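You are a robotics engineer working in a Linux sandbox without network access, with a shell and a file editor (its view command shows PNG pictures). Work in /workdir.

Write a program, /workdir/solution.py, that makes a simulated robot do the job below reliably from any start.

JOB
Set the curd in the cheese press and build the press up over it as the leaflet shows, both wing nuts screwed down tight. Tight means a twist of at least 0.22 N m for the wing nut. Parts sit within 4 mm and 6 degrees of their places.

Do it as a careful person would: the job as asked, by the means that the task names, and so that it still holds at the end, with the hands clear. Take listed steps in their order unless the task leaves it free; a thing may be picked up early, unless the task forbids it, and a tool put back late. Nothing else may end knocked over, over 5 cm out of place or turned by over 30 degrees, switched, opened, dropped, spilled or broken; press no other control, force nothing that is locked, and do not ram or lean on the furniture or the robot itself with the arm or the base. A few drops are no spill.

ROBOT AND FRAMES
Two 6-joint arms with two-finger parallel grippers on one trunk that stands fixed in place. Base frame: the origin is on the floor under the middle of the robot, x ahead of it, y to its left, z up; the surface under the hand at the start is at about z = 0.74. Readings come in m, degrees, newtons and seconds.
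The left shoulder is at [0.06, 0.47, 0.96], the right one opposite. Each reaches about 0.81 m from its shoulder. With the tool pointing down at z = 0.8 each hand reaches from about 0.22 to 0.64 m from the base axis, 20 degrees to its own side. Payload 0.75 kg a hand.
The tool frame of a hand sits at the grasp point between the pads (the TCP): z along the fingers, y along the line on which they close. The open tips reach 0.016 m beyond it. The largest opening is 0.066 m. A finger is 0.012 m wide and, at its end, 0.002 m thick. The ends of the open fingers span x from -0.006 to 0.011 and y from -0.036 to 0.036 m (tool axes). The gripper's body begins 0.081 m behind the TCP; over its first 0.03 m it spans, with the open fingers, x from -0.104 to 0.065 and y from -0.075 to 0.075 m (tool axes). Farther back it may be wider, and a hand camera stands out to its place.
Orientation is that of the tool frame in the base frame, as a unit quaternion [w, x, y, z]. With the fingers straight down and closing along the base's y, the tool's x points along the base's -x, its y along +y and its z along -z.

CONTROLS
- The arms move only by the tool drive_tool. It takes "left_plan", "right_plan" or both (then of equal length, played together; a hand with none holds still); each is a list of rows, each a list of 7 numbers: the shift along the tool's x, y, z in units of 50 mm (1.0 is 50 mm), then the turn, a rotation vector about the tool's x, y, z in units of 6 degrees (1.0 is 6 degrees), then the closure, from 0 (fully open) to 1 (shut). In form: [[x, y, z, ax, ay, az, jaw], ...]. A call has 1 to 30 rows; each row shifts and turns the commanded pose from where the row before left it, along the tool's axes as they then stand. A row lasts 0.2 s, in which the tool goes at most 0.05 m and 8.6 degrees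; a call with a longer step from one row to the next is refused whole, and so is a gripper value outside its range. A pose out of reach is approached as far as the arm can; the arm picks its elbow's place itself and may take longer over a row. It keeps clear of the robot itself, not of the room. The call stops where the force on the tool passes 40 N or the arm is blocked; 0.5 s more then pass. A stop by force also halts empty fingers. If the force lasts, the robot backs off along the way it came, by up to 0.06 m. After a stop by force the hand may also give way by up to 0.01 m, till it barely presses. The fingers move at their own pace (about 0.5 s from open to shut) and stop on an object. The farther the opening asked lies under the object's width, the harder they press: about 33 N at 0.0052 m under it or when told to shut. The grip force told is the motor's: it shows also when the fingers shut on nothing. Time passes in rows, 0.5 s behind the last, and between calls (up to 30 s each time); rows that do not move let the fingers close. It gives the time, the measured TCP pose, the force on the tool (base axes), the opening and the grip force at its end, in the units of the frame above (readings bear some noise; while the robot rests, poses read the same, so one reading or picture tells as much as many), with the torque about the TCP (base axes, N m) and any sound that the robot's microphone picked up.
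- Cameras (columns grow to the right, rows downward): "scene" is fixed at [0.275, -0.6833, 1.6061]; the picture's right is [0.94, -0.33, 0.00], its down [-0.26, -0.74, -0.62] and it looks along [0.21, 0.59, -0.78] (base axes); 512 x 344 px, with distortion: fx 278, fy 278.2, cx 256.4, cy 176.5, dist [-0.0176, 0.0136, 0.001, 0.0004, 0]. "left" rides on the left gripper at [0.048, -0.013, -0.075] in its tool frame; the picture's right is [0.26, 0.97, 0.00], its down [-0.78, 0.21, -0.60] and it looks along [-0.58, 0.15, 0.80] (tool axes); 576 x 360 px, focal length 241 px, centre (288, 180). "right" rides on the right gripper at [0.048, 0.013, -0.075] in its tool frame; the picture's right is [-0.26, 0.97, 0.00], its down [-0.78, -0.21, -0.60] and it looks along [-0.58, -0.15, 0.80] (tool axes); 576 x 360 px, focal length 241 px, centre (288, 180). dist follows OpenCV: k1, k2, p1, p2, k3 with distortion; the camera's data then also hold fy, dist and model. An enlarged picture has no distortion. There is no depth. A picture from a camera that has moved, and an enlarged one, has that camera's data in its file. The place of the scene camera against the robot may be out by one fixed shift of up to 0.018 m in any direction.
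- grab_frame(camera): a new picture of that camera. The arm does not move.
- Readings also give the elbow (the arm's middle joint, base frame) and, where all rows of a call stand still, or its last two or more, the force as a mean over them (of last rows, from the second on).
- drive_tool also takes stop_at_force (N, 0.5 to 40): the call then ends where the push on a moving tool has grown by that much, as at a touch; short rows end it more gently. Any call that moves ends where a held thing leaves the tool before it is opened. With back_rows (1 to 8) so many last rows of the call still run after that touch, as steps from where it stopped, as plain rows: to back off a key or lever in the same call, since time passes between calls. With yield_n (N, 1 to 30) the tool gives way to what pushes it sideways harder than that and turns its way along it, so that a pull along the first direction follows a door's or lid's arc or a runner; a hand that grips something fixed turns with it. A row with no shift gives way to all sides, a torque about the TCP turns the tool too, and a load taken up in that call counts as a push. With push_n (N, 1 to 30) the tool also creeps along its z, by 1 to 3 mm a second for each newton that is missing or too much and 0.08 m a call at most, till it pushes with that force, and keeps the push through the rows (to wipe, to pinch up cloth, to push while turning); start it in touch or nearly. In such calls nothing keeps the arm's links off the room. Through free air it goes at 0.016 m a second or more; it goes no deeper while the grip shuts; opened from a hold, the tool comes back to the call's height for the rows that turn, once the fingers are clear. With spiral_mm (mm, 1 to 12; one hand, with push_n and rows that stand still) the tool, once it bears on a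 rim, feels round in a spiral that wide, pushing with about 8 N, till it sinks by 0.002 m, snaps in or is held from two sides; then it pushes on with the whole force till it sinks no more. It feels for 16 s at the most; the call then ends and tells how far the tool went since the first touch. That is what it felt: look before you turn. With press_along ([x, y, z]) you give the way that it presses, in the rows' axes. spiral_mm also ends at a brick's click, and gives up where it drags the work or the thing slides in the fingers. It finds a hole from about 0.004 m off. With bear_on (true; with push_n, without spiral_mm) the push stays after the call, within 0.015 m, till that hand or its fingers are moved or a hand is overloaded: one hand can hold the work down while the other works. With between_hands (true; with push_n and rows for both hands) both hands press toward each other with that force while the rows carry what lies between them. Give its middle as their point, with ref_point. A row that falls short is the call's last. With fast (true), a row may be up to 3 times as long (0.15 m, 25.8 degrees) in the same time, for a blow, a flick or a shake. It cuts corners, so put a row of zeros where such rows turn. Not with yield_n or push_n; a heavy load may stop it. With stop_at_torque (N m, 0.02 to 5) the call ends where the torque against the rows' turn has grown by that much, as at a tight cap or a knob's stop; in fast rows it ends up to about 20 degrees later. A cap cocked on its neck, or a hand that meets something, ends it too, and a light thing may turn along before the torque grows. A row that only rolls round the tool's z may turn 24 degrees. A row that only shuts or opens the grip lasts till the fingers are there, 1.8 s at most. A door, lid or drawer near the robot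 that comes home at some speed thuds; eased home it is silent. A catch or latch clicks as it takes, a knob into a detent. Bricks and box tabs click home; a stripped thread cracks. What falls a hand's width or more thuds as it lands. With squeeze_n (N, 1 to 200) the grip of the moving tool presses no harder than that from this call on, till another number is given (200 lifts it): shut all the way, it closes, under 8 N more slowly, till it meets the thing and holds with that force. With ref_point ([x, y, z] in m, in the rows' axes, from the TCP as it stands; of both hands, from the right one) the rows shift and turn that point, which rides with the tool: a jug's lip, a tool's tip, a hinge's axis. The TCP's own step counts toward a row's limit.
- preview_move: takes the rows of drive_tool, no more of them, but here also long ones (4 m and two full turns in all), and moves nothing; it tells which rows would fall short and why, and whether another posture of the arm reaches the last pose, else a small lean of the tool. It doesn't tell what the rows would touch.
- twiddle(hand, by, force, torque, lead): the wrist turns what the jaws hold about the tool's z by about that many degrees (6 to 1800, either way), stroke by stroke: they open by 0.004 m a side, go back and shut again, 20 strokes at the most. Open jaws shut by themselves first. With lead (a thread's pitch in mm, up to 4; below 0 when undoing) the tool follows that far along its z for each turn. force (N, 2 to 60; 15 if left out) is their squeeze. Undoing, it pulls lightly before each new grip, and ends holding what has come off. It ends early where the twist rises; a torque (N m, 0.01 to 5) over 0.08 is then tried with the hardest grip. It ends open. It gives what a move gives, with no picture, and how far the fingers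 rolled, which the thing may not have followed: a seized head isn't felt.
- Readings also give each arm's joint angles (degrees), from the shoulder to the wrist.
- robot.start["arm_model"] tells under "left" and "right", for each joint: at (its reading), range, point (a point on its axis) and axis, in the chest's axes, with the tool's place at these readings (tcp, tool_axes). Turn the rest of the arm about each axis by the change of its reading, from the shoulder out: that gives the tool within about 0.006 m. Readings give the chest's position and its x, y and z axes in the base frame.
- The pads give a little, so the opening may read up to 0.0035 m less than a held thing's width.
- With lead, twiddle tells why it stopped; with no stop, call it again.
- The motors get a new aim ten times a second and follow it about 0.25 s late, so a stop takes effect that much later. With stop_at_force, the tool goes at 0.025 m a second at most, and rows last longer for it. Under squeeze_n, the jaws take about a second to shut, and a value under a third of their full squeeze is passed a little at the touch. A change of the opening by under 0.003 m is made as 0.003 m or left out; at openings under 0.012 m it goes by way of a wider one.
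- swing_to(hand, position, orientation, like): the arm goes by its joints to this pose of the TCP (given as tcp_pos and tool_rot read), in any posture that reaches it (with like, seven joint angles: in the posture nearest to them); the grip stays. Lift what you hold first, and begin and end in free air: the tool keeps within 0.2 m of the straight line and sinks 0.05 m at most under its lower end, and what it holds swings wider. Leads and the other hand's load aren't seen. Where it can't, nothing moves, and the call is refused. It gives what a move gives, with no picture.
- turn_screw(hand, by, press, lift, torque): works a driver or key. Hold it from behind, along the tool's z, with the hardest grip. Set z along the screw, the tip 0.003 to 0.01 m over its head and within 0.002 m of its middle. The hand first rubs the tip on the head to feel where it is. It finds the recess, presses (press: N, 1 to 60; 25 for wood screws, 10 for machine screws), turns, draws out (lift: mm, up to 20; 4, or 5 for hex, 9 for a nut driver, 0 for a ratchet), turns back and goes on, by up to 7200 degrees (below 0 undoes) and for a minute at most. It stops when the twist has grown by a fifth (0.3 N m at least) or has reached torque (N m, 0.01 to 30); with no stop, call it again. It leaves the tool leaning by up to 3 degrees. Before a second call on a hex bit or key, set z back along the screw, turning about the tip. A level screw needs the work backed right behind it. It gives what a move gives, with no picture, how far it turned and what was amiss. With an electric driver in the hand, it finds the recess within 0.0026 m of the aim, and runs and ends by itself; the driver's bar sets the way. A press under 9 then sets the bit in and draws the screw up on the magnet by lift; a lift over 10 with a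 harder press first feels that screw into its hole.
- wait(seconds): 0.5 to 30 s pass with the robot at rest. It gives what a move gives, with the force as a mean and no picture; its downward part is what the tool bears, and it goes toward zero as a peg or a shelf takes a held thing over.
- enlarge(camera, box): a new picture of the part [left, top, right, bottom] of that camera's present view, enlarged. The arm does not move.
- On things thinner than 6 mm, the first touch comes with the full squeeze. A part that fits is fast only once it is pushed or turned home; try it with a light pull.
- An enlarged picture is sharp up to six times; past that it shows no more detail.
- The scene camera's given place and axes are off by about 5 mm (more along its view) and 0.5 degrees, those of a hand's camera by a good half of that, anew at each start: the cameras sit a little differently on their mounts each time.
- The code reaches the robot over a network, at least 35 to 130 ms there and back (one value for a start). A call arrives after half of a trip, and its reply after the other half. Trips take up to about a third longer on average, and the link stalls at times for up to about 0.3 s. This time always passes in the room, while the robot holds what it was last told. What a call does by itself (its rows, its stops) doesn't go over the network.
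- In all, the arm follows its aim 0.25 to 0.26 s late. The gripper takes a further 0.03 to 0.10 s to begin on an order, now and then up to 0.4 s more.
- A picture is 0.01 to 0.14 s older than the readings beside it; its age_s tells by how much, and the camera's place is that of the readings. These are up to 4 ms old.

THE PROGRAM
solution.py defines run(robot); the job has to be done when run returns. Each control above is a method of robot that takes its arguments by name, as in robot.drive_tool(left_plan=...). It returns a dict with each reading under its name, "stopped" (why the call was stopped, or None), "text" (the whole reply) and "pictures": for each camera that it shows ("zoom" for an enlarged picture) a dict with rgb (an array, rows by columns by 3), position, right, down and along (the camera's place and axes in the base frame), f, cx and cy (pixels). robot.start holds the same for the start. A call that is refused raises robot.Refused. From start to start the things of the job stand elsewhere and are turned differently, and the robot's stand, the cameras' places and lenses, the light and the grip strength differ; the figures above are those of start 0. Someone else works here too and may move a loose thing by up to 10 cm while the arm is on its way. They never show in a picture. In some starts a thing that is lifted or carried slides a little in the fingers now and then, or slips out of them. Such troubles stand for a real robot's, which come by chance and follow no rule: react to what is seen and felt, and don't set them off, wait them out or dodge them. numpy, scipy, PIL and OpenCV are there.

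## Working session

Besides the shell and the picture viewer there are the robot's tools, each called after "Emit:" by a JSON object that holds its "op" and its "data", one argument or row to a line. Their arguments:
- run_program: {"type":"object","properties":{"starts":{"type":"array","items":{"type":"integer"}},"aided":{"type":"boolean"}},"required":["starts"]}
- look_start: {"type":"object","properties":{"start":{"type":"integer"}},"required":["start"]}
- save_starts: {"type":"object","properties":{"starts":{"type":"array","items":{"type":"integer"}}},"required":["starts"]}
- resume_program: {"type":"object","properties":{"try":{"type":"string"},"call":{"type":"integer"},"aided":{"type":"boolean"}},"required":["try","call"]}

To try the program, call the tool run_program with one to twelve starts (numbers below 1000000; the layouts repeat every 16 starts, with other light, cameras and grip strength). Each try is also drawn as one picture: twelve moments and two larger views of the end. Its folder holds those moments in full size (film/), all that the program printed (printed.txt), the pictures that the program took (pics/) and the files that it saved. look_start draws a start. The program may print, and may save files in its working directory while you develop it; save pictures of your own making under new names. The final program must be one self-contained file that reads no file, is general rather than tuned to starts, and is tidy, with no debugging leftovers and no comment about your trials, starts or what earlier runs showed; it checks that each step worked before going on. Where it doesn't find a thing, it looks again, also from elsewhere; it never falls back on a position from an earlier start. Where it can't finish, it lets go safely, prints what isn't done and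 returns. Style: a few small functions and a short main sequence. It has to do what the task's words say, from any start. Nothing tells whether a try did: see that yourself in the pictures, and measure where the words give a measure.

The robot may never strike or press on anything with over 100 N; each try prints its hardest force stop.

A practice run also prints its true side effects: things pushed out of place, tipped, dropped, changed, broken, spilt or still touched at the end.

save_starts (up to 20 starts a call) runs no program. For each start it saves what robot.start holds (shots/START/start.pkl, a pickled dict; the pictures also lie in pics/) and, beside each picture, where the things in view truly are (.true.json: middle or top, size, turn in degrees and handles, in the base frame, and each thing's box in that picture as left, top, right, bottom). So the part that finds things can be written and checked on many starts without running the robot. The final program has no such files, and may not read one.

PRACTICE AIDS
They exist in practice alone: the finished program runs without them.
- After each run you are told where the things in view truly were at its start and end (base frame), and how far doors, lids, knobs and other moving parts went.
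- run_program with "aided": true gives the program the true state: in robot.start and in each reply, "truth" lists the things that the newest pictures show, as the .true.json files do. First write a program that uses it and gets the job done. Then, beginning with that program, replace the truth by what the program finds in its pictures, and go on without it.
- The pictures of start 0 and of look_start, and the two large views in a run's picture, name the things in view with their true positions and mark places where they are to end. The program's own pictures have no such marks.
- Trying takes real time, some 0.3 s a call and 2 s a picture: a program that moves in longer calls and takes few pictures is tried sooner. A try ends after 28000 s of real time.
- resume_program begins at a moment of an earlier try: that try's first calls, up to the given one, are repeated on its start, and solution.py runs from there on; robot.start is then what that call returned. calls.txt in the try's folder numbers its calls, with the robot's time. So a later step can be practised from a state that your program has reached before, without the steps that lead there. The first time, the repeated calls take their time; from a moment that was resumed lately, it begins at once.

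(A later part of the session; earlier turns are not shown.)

```bash
cd /workdir; wc -l src/* tools/*
```

```text
   156 src/a_geom.py
   123 src/b_view.py
    61 src/c_parts.py
    38 src/d_kin.py
   121 src/e_arm.py
    55 src/f_cal.py
   179 src/g_plan.py
   143 src/h_move.py
    13 tools/aid.py
     4 tools/build.py
    32 tools/dbg.py
    21 tools/dev.py
    15 tools/e1.py
    14 tools/e2.py
    22 tools/e3.py
    29 tools/e4.py
    10 tools/e5.py
     7 tools/ed.py
    21 tools/fake.py
    26 tools/g1.py
    13 tools/g10.py
    15 tools/g11.py
    25 tools/g2.py
    22 tools/g3.py
    41 tools/g4.py
    27 tools/g5.py
    39 tools/g6.py
     8 tools/g7.py
    37 tools/g8.py
    27 tools/g9.py
    30 tools/gfit.py
    22 tools/lay.py
    65 tools/lib0.py
    15 tools/mont.py
    11 tools/t1.py
    16 tools/t10.py
     6 tools/t11.py
    10 tools/t2.py
    29 tools/t3.py
    15 tools/t4.py
    20 tools/t5.py
    20 tools/t6.py
    30 tools/t7.py
    18 tools/t8.py
    37 tools/t9.py
    30 tools/x1.py
    51 tools/x2.py
    52 tools/x3.py
    24 tools/x4.py
    15 tools/x5.py
  1860 total
```

```bash
cd /workdir; cat src/a_geom.py src/b_view.py src/c_parts.py
```

```text
import collections
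import functools
import itertools
import math

import cv2
import numpy as np
from scipy import ndimage, optimize, spatial
from scipy.sparse import csgraph
from scipy.spatial.transform import Rotation

MM = 0.001
TABLE = 0.74
X, Y, Z = np.eye(3)


# ---------------------------------------------------------------- poses (4 x 4 matrices)

def shift(x=0.0, y=0.0, z=0.0):
    pose = np.eye(4)
    pose[:3, 3] = x, y, z
    return pose


def turn(axis, degrees):
    pose = np.eye(4)
    pose[:3, :3] = cv2.Rodrigues(np.asarray(axis, float) * math.radians(degrees))[0]
    return pose


def place_of(pose):
    return pose[:3, 3]


def apply(pose, points):
    return np.asarray(points) @ pose[:3, :3].T + pose[:3, 3]


def inverse(pose):
    result = np.eye(4)
    result[:3, :3] = pose[:3, :3].T
    result[:3, 3] = -pose[:3, :3].T @ pose[:3, 3]
    return result


def nudged(pose, step):
    """The pose shifted by step[:3] (m) and turned about its own origin by step[3:] (degrees), in base axes."""
    result = turn(step[3:], 1) @ pose
    result[:3, 3] = pose[:3, 3] + step[:3]
    return result


def step_between(start, end):
    """The step that nudges start to end."""
    spin = Rotation.from_matrix(end[:3, :3] @ start[:3, :3].T).as_rotvec(degrees=True)
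    return np.concatenate([end[:3, 3] - start[:3, 3], spin])


def heading(pose):
    return math.degrees(math.atan2(pose[1, 0], pose[0, 0]))


def best(scored, count=1):
    """The first few of the tuples, ordered by the score that each begins with."""
    return sorted(scored, key=lambda entry: -entry[0])[:count]


def length(vector):
    return np.linalg.norm(vector, axis=-1)


def unit(vector):
    return vector / (length(vector)[..., None] + 1e-12)


# ---------------------------------------------------------------- solids, given in mm

class Tube:
    """An upright cylinder, with a bore or without."""

    def __init__(self, radius, bottom, top, bore=0.0, at=(0, 0), rims=(0, 1)):
        self.radius, self.bore, self.heights = radius * MM, bore * MM, np.array([bottom, top]) * MM
        self.at, self.rims = np.array([*at, 0]) * MM, rims
        self.corners = self.at + np.c_[[[-self.radius] * 2, [self.radius] * 2], self.heights]

    def edges(self, eye, spacing):
        """Points on the rims and on the outline seen from the eye, and the edge's direction at each."""
        for radius in filter(None, (self.radius, self.bore)):
            angles = np.linspace(0, 2 * np.pi, int(np.clip(6.3 * radius / spacing, 16, 72)), endpoint=False)
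            outward = np.c_[np.cos(angles), np.sin(angles), 0 * angles]
            for rim in self.rims:
                yield self.at + radius * outward + self.heights[rim] * Z, outward[:, [1, 0, 2]] * [-1, 1, 0]
        x, y, _ = eye - self.at
        if math.hypot(x, y) > 1.05 * self.radius:
            for side in (-1, 1):
                angle = math.atan2(y, x) + side * math.acos(self.radius / math.hypot(x, y))
                foot = self.at + self.radius * np.array([math.cos(angle), math.sin(angle), 0])
                yield segment(foot + self.heights[0] * Z, foot + self.heights[1] * Z, spacing)

    def hides(self, points, eye, margin):
        """Which points' lines of sight pass through the tube, grown by the margin."""
        start, ray = points - self.at, eye - points + 1e-9
        cuts = (self.heights + [-margin, margin] - start[:, 2:]) / ray[:, 2:]
        enter, leave = np.maximum(cuts.min(1), 0), np.minimum(cuts.max(1), 1)
        a, b, c = (ray[:, :2] ** 2).sum(1), (start * ray)[:, :2].sum(1), (start[:, :2] ** 2).sum(1)
        nearest, *ends = (a * t * t + 2 * b * t + c for t in (np.clip(-b / a, enter, leave), enter, leave))
        in_wall = np.maximum(*ends) > (self.bore - margin) ** 2 if self.bore else True
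        return (enter < leave) & (nearest < (self.radius + margin) ** 2) & in_wall

    def distance(self, points):
        out = length(points[..., :2] - self.at[:2])
        across = np.maximum(out - self.radius, self.bore - out if self.bore else -1)
        along = np.maximum(self.heights[0] - points[..., 2], points[..., 2] - self.heights[1])
        return np.where((across > 0) & (along > 0), np.hypot(across, along), np.maximum(across, along))


class Block:
    """A convex solid between two polygons of as many corners."""

    def __init__(self, first, second):
        first, second = np.array(first) * MM, np.array(second) * MM
        self.corners = np.r_[first, second]
        self.lines = [*zip(first, np.roll(first, 1, 0)), *zip(second, np.roll(second, 1, 0)), *zip(first, second)]
        self.faces = np.unique(spatial.ConvexHull(self.corners).equations.round(6), axis=0)

    def edges(self, eye, spacing):
        return (segment(a, b, spacing) for a, b in self.lines)

    def hides(self, points, eye, margin):
        outside = points @ self.faces[:, :3].T + self.faces[:, 3] - margin
        rate = (eye - points) @ self.faces[:, :3].T + 1e-12
        enter, leave = np.where(rate < 0, -outside / rate, 0).max(1), np.where(rate > 0, -outside / rate, 1).min(1)
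        return np.maximum(enter, 0) < np.minimum(leave, 1)

    def distance(self, points):
        return (points @ self.faces[:, :3].T + self.faces[:, 3]).max(-1)


def box(xs, ys, zs):
    ring = [(xs[0], ys[0]), (xs[1], ys[0]), (xs[1], ys[1]), (xs[0], ys[1])]
    return Block(*([(x, y, z) for x, y in ring] for z in zs))


def bounds(solids):
    corners = np.concatenate([solid.corners for solid in solids])
    return corners.min(0), corners.max(0)


def segment(a, b, spacing):
    count = min(int(length(b - a) / spacing + 0.5), 24)
    return a + (b - a) * (np.arange(count)[:, None] + 0.5) / max(count, 1), np.tile(unit(b - a), (count, 1))


def hidden(solids, pose, points, eye, margin):
    points, eye = apply(inverse(pose), points), apply(inverse(pose), eye)
    return np.any([solid.hides(points, eye, margin) for solid in solids], axis=0)


# ---------------------------------------------------------------- fitting solids to pictures

class View:
    """A picture, the pose of its camera, and the (solids, pose) that may stand in front of what is looked for."""

    def __init__(self, picture, camera, screens=()):
        self.camera, self.eye, self.screens = camera, place_of(camera), list(screens)
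        self.focal, self.centre = picture["f"], np.array([picture["cx"], picture["cy"]]) - 0.5
        self.colours = cv2.GaussianBlur(picture["rgb"].astype(np.float32), (0, 0), 0.7)
        self.size = np.array(self.colours.shape[1::-1])
        gx, gy = (cv2.Sobel(self.colours, -1, *order, scale=1 / 8) for order in ((1, 0), (0, 1)))
        xx, xy, yy = ((a * b).sum(2) for a, b in ((gx, gx), (gx, gy), (gy, gy)))
        faint = (1.5 + 0.03 * cv2.blur(self.colours.sum(2) / 3, (5, 5))) ** 2
        self.grain = np.dstack([xx - yy, 2 * xy]) / (xx + yy + faint)[..., None]

    def project(self, points):
        local = apply(inverse(self.camera), points)
        return self.centre + self.focal * local[..., :2] / np.maximum(local[..., 2:], 1e-3)

    def ray(self, pixels):
        flat = (np.asarray(pixels, float) - self.centre) / self.focal
        return unit(np.concatenate([flat, np.ones_like(flat[..., :1])], -1) @ self.camera[:3, :3].T)

    def shows(self, points, border=2):
        pixels = self.project(points)
        seen = ((pixels >= border) & (pixels < self.size - border)).all(-1)
        for solids, pose, margin in self.screens:
            seen[seen] = ~hidden(solids, pose, points[seen], self.eye, margin)
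        return seen

    def outline(self, solids, pose, spacing=4):
        """The solids' visible edge points, their pixels and the edges' normals in the picture."""
        eye = apply(inverse(pose), self.eye)
        edges = [edge for solid in solids for edge in solid.edges(eye, spacing * length(eye) / self.focal)]
        points, ways = (np.concatenate(part) for part in zip(*edges))
        points, ways = apply(pose, points), ways @ pose[:3, :3].T
        seen = self.shows(points)
        seen[seen] = ~hidden(solids, pose, points[seen], self.eye, -0.1 * MM)
        points, ways, pixels = points[seen], ways[seen], self.project(points[seen])
        return points, pixels, unit(self.project(points + 1e-4 * ways) - pixels)[:, ::-1] * [1, -1]

    def find_edges(self, pixels, normals, reach):
        """How far along its normal the likeliest edge lies from each pixel, and how clear it is (0 to 1)."""
        steps = np.arange(-reach - 1, reach + 1.1, 0.5)
        line = pixels[:, None] + steps[:, None] * normals[:, None]
        profile = sum(sample(self.colours, line + side * normals[:, None, ::-1] * [1, -1]) for side in (-1, 0, 1)) / 3
        slope = length(profile[:, 2:] - profile[:, :-2])
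        clear = slope / (slope + 2.5 + 0.04 * profile[:, 1:-1].mean(2))
        before, here, after = slope[:, :-2], slope[:, 1:-1], slope[:, 2:]
        merit = clear[:, 1:-1] ** 2 * np.exp(-(steps[2:-2] / reach) ** 2) * ((here >= before) & (here > after))
        best = np.arange(len(pixels)), merit.argmax(1)
        finer = 0.25 * (before - after)[best] / np.minimum((before - 2 * here + after)[best], -1e-6)
        return steps[2:-2][best[1]] + np.clip(finer, -0.25, 0.25), clear[:, 1:-1][best] * (merit[best] > 0)

    def slopes(self, points, normals, pivot):
        """Pixels moved along the normals for each part of a step about the pivot."""
        local = apply(inverse(self.camera), points)
        push = np.c_[normals, -(normals * local[:, :2]).sum(1) / local[:, 2]] * self.focal / local[:, 2:]
        push = push @ self.camera[:3, :3].T
        return np.c_[push, np.radians(np.cross(points - pivot, push))]

    def agreement(self, pixels, normals, blur=0.0):
        """How well the picture's edges run as the given ones do: near 0 by chance, 1 at best."""
        grain = cv2.GaussianBlur(self.grain, (0, 0), blur) if blur else self.grain
        x, y = normals[..., 0], normals[..., 1]
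        return (sample(grain, pixels) * np.stack([x * x - y * y, 2 * x * y], -1)).sum(-1)


def sample(image, pixels):
    """The image's values at an array of pixels, which need not be whole."""
    flat = np.asarray(pixels, np.float32).reshape(-1, 2)
    padded = np.resize(flat, (len(flat) // 1024 + 1, 1024, 2))
    values = cv2.remap(image, padded, None, cv2.INTER_LINEAR, borderMode=cv2.BORDER_REPLICATE)
    return values.reshape(-1, *image.shape[2:])[:len(flat)].reshape(*np.shape(pixels)[:-1], *image.shape[2:])


def refine(solids, pose, views, spread, prior=None, reaches=(6, 4, 3, 2, 2, 1.5)):
    """The pose that lays the solids' edges on those of the views, within about the spread of the prior.
    Also gives what the views alone know about it (an inverse covariance)."""
    prior, stiffness = pose if prior is None else prior, np.diag(1 / np.square(spread))
    knowledge = np.zeros((6, 6))
    for reach in reaches:
        rows = []
        for view in views:
            points, pixels, normals = view.outline(solids, pose)
            if len(points):
                noise = math.hypot(0.4, 0.15 * MM * view.focal / length(place_of(pose) - view.eye))
                rows.append(np.c_[view.slopes(points, normals, place_of(pose)),
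                                  *view.find_edges(pixels, normals, reach), np.full(len(points), 3 * noise)])
        if not rows:
            break
        slopes, (gaps, clear, noise) = np.concatenate(rows)[:, :6], np.concatenate(rows)[:, 6:].T
        step, pull = np.zeros(6), stiffness @ step_between(pose, prior)
        for _ in range(4):
            weights = clear ** 2 / (1 + ((gaps - slopes @ step) / (0.4 * reach)) ** 2) ** 2 / noise ** 2
            knowledge = slopes.T * weights @ slopes
            step = np.linalg.solve(knowledge + stiffness, slopes.T * weights @ gaps + pull)
        pose = nudged(pose, step)
    return pose, knowledge


def match(solids, pose, views):
    """How well the solids at this pose agree with the views (0 to 1), and at how many points."""
    scores = np.concatenate([view.agreement(*view.outline(solids, pose)[1:]) for view in views])
    return scores.sum() / (len(scores) + 3), len(scores)


def slide(solids, pose, view, radius, count=1):
    """The poses, at the same distance and up to radius pixels off, at which the solids best suit the view."""
    _, pixels, normals = view.outline(solids, pose)
    keep = np.linspace(0, len(pixels) - 1, min(len(pixels), 250)).astype(int)
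    stride = max(1.0, radius / 24)
    grid = np.arange(-radius, radius + 0.1, stride)
    offsets = np.stack(np.meshgrid(grid, grid), -1)
    scores = view.agreement(pixels[keep] + offsets[:, :, None], normals[keep], 0.7 * stride).sum(-1) / (len(keep) + 3)
    peaks = np.argwhere(scores == ndimage.maximum_filter(scores, 5))
    peaks = peaks[np.argsort(-scores[tuple(peaks.T)])[:count]]
    ray = place_of(pose) - view.eye
    middle = pixels.mean(0) if len(pixels) else view.centre
    swings = [np.degrees(np.cross(view.ray(middle), view.ray(middle + offsets[tuple(peak)]))) for peak in peaks]
    return [(scores[tuple(peak)], shift(*np.cross(np.radians(swing), ray)) @ pose) for peak, swing in zip(peaks, swings)]


# ---------------------------------------------------------------- the parts and the hand (mm; a part's origin is at its foot)

ROD_X, ROD_TOP, PLATE_TOP = 95.7, 233.5, 25
PLATE = [box((-130, 130), (-85, 85), (3, PLATE_TOP)),
         *(Tube(7, PLATE_TOP, PLATE_TOP + 7, at=(x, 0), rims=(1,)) for x in (-ROD_X, ROD_X)),
         *(Tube(4, PLATE_TOP, PLATE_TOP + 6.5, at=at) for at in itertools.product((-53.4, 53.4), repeat=2))]
RODS = [[Tube(3.75, PLATE_TOP + 7, ROD_TOP - 23.5, at=(x, 0), rims=(1,)), Tube(4, ROD_TOP - 23.5, ROD_TOP - 1, at=(x, 0), rims=(1,)),
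         Tube(3.2, ROD_TOP - 1, ROD_TOP, at=(x, 0), rims=(1,))] for x in (-ROD_X, ROD_X)]
BASE = PLATE + RODS[0] + RODS[1]
WING = [(7.6, 1.4), (13.1, 3.1), (20.5, 11.8), (20.4, 19.3), (14.1, 20.3), (7.6, 11)]
SHAPES = {
    "base": BASE,
    "board": [box((-110, 110), (-50, 50), (0, 8)), *(Tube(3.5, 8, 22, at=(x, 20), rims=(1,)) for x in (-80, -30)),
              *(box((x - 8, x + 8), (17, 33), (8, 16)) for x in (20, 75))],
    "leaflet": [Block(*([(x, -96, 0), (x, 96, 0), (x, 0, 265)] for x in (-210, 210)))],
    "dish": [Tube(70, 0, 23, 66.3), Tube(52, 3, 7.5, 49.5, rims=(1,))],
    "hoop": [Tube(49, 0, 75, 45.2), Tube(45, 1, 47, rims=(1,))],
    "follower": [Tube(44.5, 0, 12), Tube(10, 12, 30), Tube(8, 30, 32, rims=(1,))],
    "block": [Tube(21.6, 0, 45, 10.3)],
    "bar": [box((-118, 118), (-17, 17), (0, 18)), *(Tube(4.8, 18, 18.05, at=(x, 0), rims=(1,)) for x in (-ROD_X, ROD_X))],
    "spring": [Tube(9, 0, 40, 5.7)],
    "washer": [Tube(13, 0, 3, 4.3)],
    "nut": [Tube(8.3, 0, 11, 4.2), *(Block(*([(x, side * y, z) for y, z in WING] for x in (-1.5, 1.5))) for side in (-1, 1))]}


def fingers(opening):
    """The fingers' tapered ends, in the tool frame."""
    tip = [(-1.3, 0, 16), (8.7, 0, 16), (8.7, 1.5, 16), (-1.3, 1.5, 16)]
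    root = [(-21.5, 5.4, -45), (20.5, 6.3, -45), (21.1, 27.9, -45), (-21.5, 27.9, -45)]
    return [Block(*([(x, side * (opening / MM / 2 + y), z) for x, y, z in ring] for ring in (tip, root))) for side in (-1, 1)]


def knuckles(opening):
    """The fingers' thick rear parts."""
    return [box((-25, 32), sorted(side * (opening / MM / 2 + y) for y in (6, 27)), (-70, -44)) for side in (-1, 1)]


def camera_mount(side):
    """The hand camera's pose in the tool frame as it is built, before it is measured."""
    sign = 1 if side == "left" else -1
    return shift(0.0484, -0.0129 * sign, -0.074) @ turn(Z, 90 - 14.84 * sign) @ turn(X, -36.64)


@functools.cache
def hand_balls(side):
    """Balls that fill the shut hand: middle in the tool frame, radius, and their share of the opening along y."""
    body = [(50, -13 if side == "left" else 13, -79, 20), (-6, 0, -125, 40), (0, 0, -165, 40), (-45, 0, -122, 25),
            *((x, y, z, 15) for x in (-70, -91) for y in (-10, 10) for z in (-109, -127)),
            *((x, y, -92, 17) for x in (-12, 12) for y in range(-63, 64, 21))]
    finger = [(x, 16, z, 17) for x in (-12, 17) for z in (-54, -72)]
    for back in (0.8, 6, 12, 20, 30, 42, 55):
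        radius = 0.75 + 0.17 * back
        edges = -1.3 - 0.33 * back + 0.7 * radius, 8.7 + 0.2 * back - 0.7 * radius
        finger += [(x, 0.1 * back + radius, 16 - back, radius) for x in edges]
    return np.array([(*np.array(ball) * MM, 0) for ball in body]
                    + [(*np.array(ball) * [1, sign, 1, 1] * MM, sign / 2) for ball in finger for sign in (-1, 1)])


FRAME, FOCAL = np.array([576, 360]), 241.3
```

```bash
cd /workdir; cat src/d_kin.py src/e_arm.py src/f_cal.py
```

```text
# ---------------------------------------------------------------- the arms' kinematics (joint angles in degrees)

SHOULDERS = {"left": np.array([0.06, 0.47, 0.96]), "right": np.array([0.06, -0.47, 0.96])}
UPPER_ARM, FOREARM, HAND = 0.3058, 0.3, 0.1997
JOINTS = [(Z, 0), (Y, UPPER_ARM), (Y, FOREARM), (Z, 0), (Y, 0), (Z, HAND)]


def turns(axis, degrees):
    """Rotation matrices about one axis for an array of angles."""
    across, angles = np.cross(np.eye(3), axis), np.radians(degrees)[..., None, None]
    return np.eye(3) + np.sin(angles) * across + (1 - np.cos(angles)) * across @ across


def links(shoulder, angles):
    """The pose at the end of each link, for one set of angles or an array of them. The last is the tool's."""
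    pose, poses = np.tile(shift(*shoulder), (*np.shape(angles)[:-1], 1, 1)), []
    for (axis, reach), angle in zip(JOINTS, np.moveaxis(angles, -1, 0)):
        pose = pose.copy()
        pose[..., :3, :3] = pose[..., :3, :3] @ turns(axis, angle)
        pose[..., :3, 3] += reach * pose[..., :3, 2]
        poses.append(pose)
    return poses


def angles_for(shoulder, poses):
    """The joint angles that give tool poses, elbow up. Out of reach, the arm is stretched toward them."""
    wrist = poses[..., :3, 3] - HAND * poses[..., :3, 2] - shoulder
    span = np.clip(length(wrist), 0.05, UPPER_ARM + FOREARM)
    waist = np.degrees(np.arctan2(wrist[..., 1], wrist[..., 0]))
    elbow = np.arccos(np.clip((span ** 2 - UPPER_ARM ** 2 - FOREARM ** 2) / (2 * UPPER_ARM * FOREARM), -1, 1))
    lean = (np.arctan2(length(wrist[..., :2]), wrist[..., 2])
            - np.arctan2(FOREARM * np.sin(elbow), UPPER_ARM + FOREARM * np.cos(elbow)))
    rest = np.swapaxes(turns(Z, waist) @ turns(Y, np.degrees(lean + elbow)), -1, -2) @ poses[..., :3, :3]
    roll, spin = np.arctan2(rest[..., 1, 2], rest[..., 0, 2]), np.arctan2(rest[..., 2, 1], -rest[..., 2, 0])
    pitch = np.arccos(np.clip(rest[..., 2, 2], -1, 1))
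    return np.stack([waist, *np.degrees([lean, elbow, roll, pitch, spin])], -1)


# ---------------------------------------------------------------- an arm

# What sets the true hand apart from its readings: offsets of the six joints (degrees), a shift of the shoulder,
# and a step of the camera on its mount.
FLAW_SPREAD = np.r_[1.5, 1.5, 1.5, 3, 3, 3, 3 * MM, 3 * MM, 1 * MM, [5 * MM] * 3, [0.25] * 3]


def play(angles):
    """How far each joint trails its aim, through friction."""
    return np.array([0.33, 0.4 + 0.45 * abs(math.sin(math.radians(angles[1]))), 0.33, 0.1, 0.12, 0.15])


def in_steps(shoulder, corners, stride):
    """Joint angles along straight lines between the corners, so close that the tool goes a stride (m) at most."""
    path = []
    for start, end in zip(corners, corners[1:]):
        poses = links(shoulder, np.linspace(start, end, 9))[-1]
        spins = Rotation.from_matrix(poses[1:, :3, :3] @ np.swapaxes(poses[:-1, :3, :3], 1, 2)).magnitude()
        count = 8 * max(length(np.diff(poses[:, :3, 3], axis=0)).max() / stride, np.degrees(spins).max() / min(300 * stride + 2, 7 + 30 * stride))
        path.extend(np.linspace(start, end, int(count) + 2)[1:])


class Arm:
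    """One arm with its gripper and camera. Poses and angles are true ones, unless they are called readings."""

    def __init__(self, robot, side):
        self.robot, self.side, self.flaws, self.sightings = robot, side, 0 * FLAW_SPREAD, []
        self.closure, self.load, self.sag, self.ways = 0.0, None, np.zeros(6), np.zeros(6)
        self.read(robot.start)
        self.aim = self.readings

    def read(self, reply):
        pose = shift(*reply[self.side + "_tcp_pos"])
        pose[:3, :3] = Rotation.from_quat(np.roll(reply[self.side + "_tool_rot"], -1)).as_matrix()
        self.readings, self.opening = angles_for(SHOULDERS[self.side], pose), reply[self.side + "_opening"]
        self.force, self.torque = (np.array(reply[self.side + name]) for name in ("_force", "_torque"))
        self.reply = reply

    @property
    def shoulder(self):
        return SHOULDERS[self.side] + self.flaws[6:9]

    @property
    def angles(self):
        return self.readings + self.flaws[:6]

    @property
    def pose(self):
        return links(self.shoulder, self.angles)[-1]

    def camera(self, readings, flaws):
        tool = links(SHOULDERS[self.side] + flaws[6:9], readings + flaws[:6])[-1]
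        return tool @ nudged(camera_mount(self.side), flaws[9:])

    def send(self, orders, **options):
        """Plays rows, each given as joint readings to aim at and a closure. Tells whether nothing stopped the arm."""
        for first in range(0, len(orders), 30):
            rows = []
            for aim, self.closure in orders[first:first + 30]:
                before, after = links(self.shoulder, np.array([self.aim, aim]))[-1]
                step = step_between(np.eye(4), inverse(before) @ after).round(7)
                rows.append([float(value) for value in (*step[:3] / 0.05, *step[3:] / 6, self.closure)])
                self.aim = aim
            self.read(self.robot.drive_tool(**{self.side + "_plan": rows}, **options))
            if self.reply["stopped"]:
                self.aim = self.readings
                return False
        return True

    def drive(self, corners, stride, free=True, **options):
        """Goes through the corners (joint angles), each joint's aim leading it by its play.
        In free air, what it misses them by is taken for the arm's sag."""
        corners = np.array(corners) - self.flaws[:6]
        corners[:, 2] = np.maximum(corners[:, 2], 11)
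        aims, reached = [self.aim], self.readings
        for wanted in in_steps(self.shoulder, [self.readings, *corners], stride):
            moves = abs(wanted - reached) > 0.04
            self.ways, reached = np.where(moves, np.sign(wanted - reached), self.ways), np.where(moves, wanted, reached)
            aims.append(reached + self.ways * play(reached) - self.sag)
        aims = [aim for pair in zip(aims, aims[1:]) for aim in in_steps(self.shoulder, pair, 0.048)]
        done = self.send([(aim, self.closure) for aim in aims], **options)
        if done and free:
            self.sag = np.clip(self.sag + 0.7 * (self.readings - reached), -3, 3)
        return done

    def glide(self, poses, stride=0.01, **options):
        """Goes in straight lines from where the tool is through the poses."""
        path = []
        for start, end in zip([self.pose, *poses], poses):
            step = step_between(start, end)
            count = int(max(length(step[:3]) / stride, length(step[3:]) / 4)) + 1
            path += [nudged(start, step * part / count) for part in range(1, count + 1)]
        return self.drive(angles_for(self.shoulder, np.array(path)), 0.02, **options)

    def settle(self, pose, within=0.5 * MM):
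        """Brings the tool to the pose in free air, most exactly in the level."""
        for _ in range(10):
            self.glide([pose], 0.006)
            if length(step_between(self.pose, pose) * [1, 1, 0.4, 0.4 * MM, 0.4 * MM, 0.3 * MM]) < within:
                break

    def grip(self, opening, **options):
        self.closure = 1 - min(opening / 0.066, 1)
        self.read(self.robot.drive_tool(**{self.side + "_plan": [[0] * 6 + [self.closure]] * 2}, **options))

    def view(self, points=None):
        """A picture, enlarged round the points if some are given."""
        camera = self.camera(self.readings, self.flaws)
        if points is None:
            picture = self.robot.grab_frame(camera=self.side)["pictures"][self.side]
        else:
            local = apply(inverse(camera), points)
            pixels = FRAME / 2 + FOCAL * local[:, :2] / np.maximum(local[:, 2:], 0.02)
            low, high = np.clip([pixels.min(0), pixels.max(0)], 0, FRAME)
            size = FRAME * np.clip(((high - low) / FRAME).max(), 1 / 6, 0.95)
            corner = np.clip((low + high - size) / 2, 0, FRAME - size)
            picture = self.robot.enlarge(camera=self.side, box=[int(v) for v in (*corner, *corner + size)])["pictures"]["zoom"]
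        return View(picture, camera, [(fingers(self.opening) + knuckles(self.opening), self.pose, 1.5 * MM)])


# ---------------------------------------------------------------- measuring the arms' flaws

def spread_of(across, up, tilt, spin):
    """A spread of poses from millimetres and degrees."""
    return np.array([across * MM, across * MM, up * MM, tilt, tilt, spin])


def sight_base(view, guess, doubt):
    """The base's pose in one view, if the guess is up to doubt (degrees) off; also its knowledge and match."""
    starts = [start for spin, rise in itertools.product(np.linspace(-doubt, doubt, 5), (-3, 0, 3))
              for start in slide(PLATE, shift(0, 0, rise * doubt * MM) @ guess @ turn(Z, spin), view, view.focal * doubt / 40, 2)]
    spread, fits = spread_of(5 * doubt, 5 * doubt, doubt, doubt), []
    for _, pose in best(starts, 4):
        pose, _ = refine(PLATE, pose, [view], spread, guess, (8, 6, 4, 3, 2))
        pose, knowledge = refine(BASE, pose, [view], spread, guess, (8, 6, 5, 4, 3, 2, 2))
        fits.append((match(BASE, pose, [view])[0], pose, knowledge))
    return best(fits)[0]


def sight_fingers(view, tool, opening):
    """The tool's pose as the fingers show it in one view; also its knowledge and match."""
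    solids, view.screens = fingers(opening), [(knuckles(opening), tool, 3 * MM)]
    ray = unit(place_of(tool) - view.eye)
    starts = [slide(solids, shift(*ray * depth) @ tool, view, view.focal / 9)[0] for depth in np.arange(-12, 13, 2) * MM]
    fits = [refine(solids, pose, [view], spread_of(5, 5, 0.4, 0.4), tool) for _, pose in best(starts, 3)]
    return best([(match(solids, pose, [view])[0], pose, knowledge) for pose, knowledge in fits])[0]


def note_sighting(arm, view, pose, knowledge, of_base):
    doubt = np.linalg.inv(knowledge + np.eye(6)) + np.diag(spread_of(0.3, 0.3, 0.1, 0.1) ** 2)
    arm.sightings.append((of_base, arm.readings, view.camera, pose, np.linalg.cholesky(np.linalg.inv(doubt)).T))


def calibrate(arms, base):
    """Finds the arms' flaws and the base's pose that explain all sightings best. Gives the pose and each misfit."""
    def unpack(values):
        return (values[3:].reshape(len(arms), -1) * FLAW_SPREAD,
                shift(*place_of(base)[:2] + 0.1 * values[:2], TABLE) @ turn(Z, heading(base) + 30 * values[2]))

    def misfits(values):
        flaws, pose = unpack(values)
        for arm, own in zip(arms, flaws):
            cameras = arm.camera(np.array([sighting[1] for sighting in arm.sightings]).reshape(-1, 6), own)
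            for (of_base, _, believed, seen, weight), camera in zip(arm.sightings, cameras):
                relative = inverse(camera) @ pose if of_base else inverse(nudged(camera_mount(arm.side), own[9:]))
                yield weight @ step_between(seen, believed @ relative)

    fit = optimize.least_squares(lambda values: np.concatenate([values, *misfits(values)]),
                                 np.zeros(3 + len(arms) * len(FLAW_SPREAD)), loss="soft_l1", ftol=1e-4)
    flaws, pose = unpack(fit.x)
    for arm, own in zip(arms, flaws):
        arm.flaws = own
    return pose, length(np.array(list(misfits(fit.x))))
```

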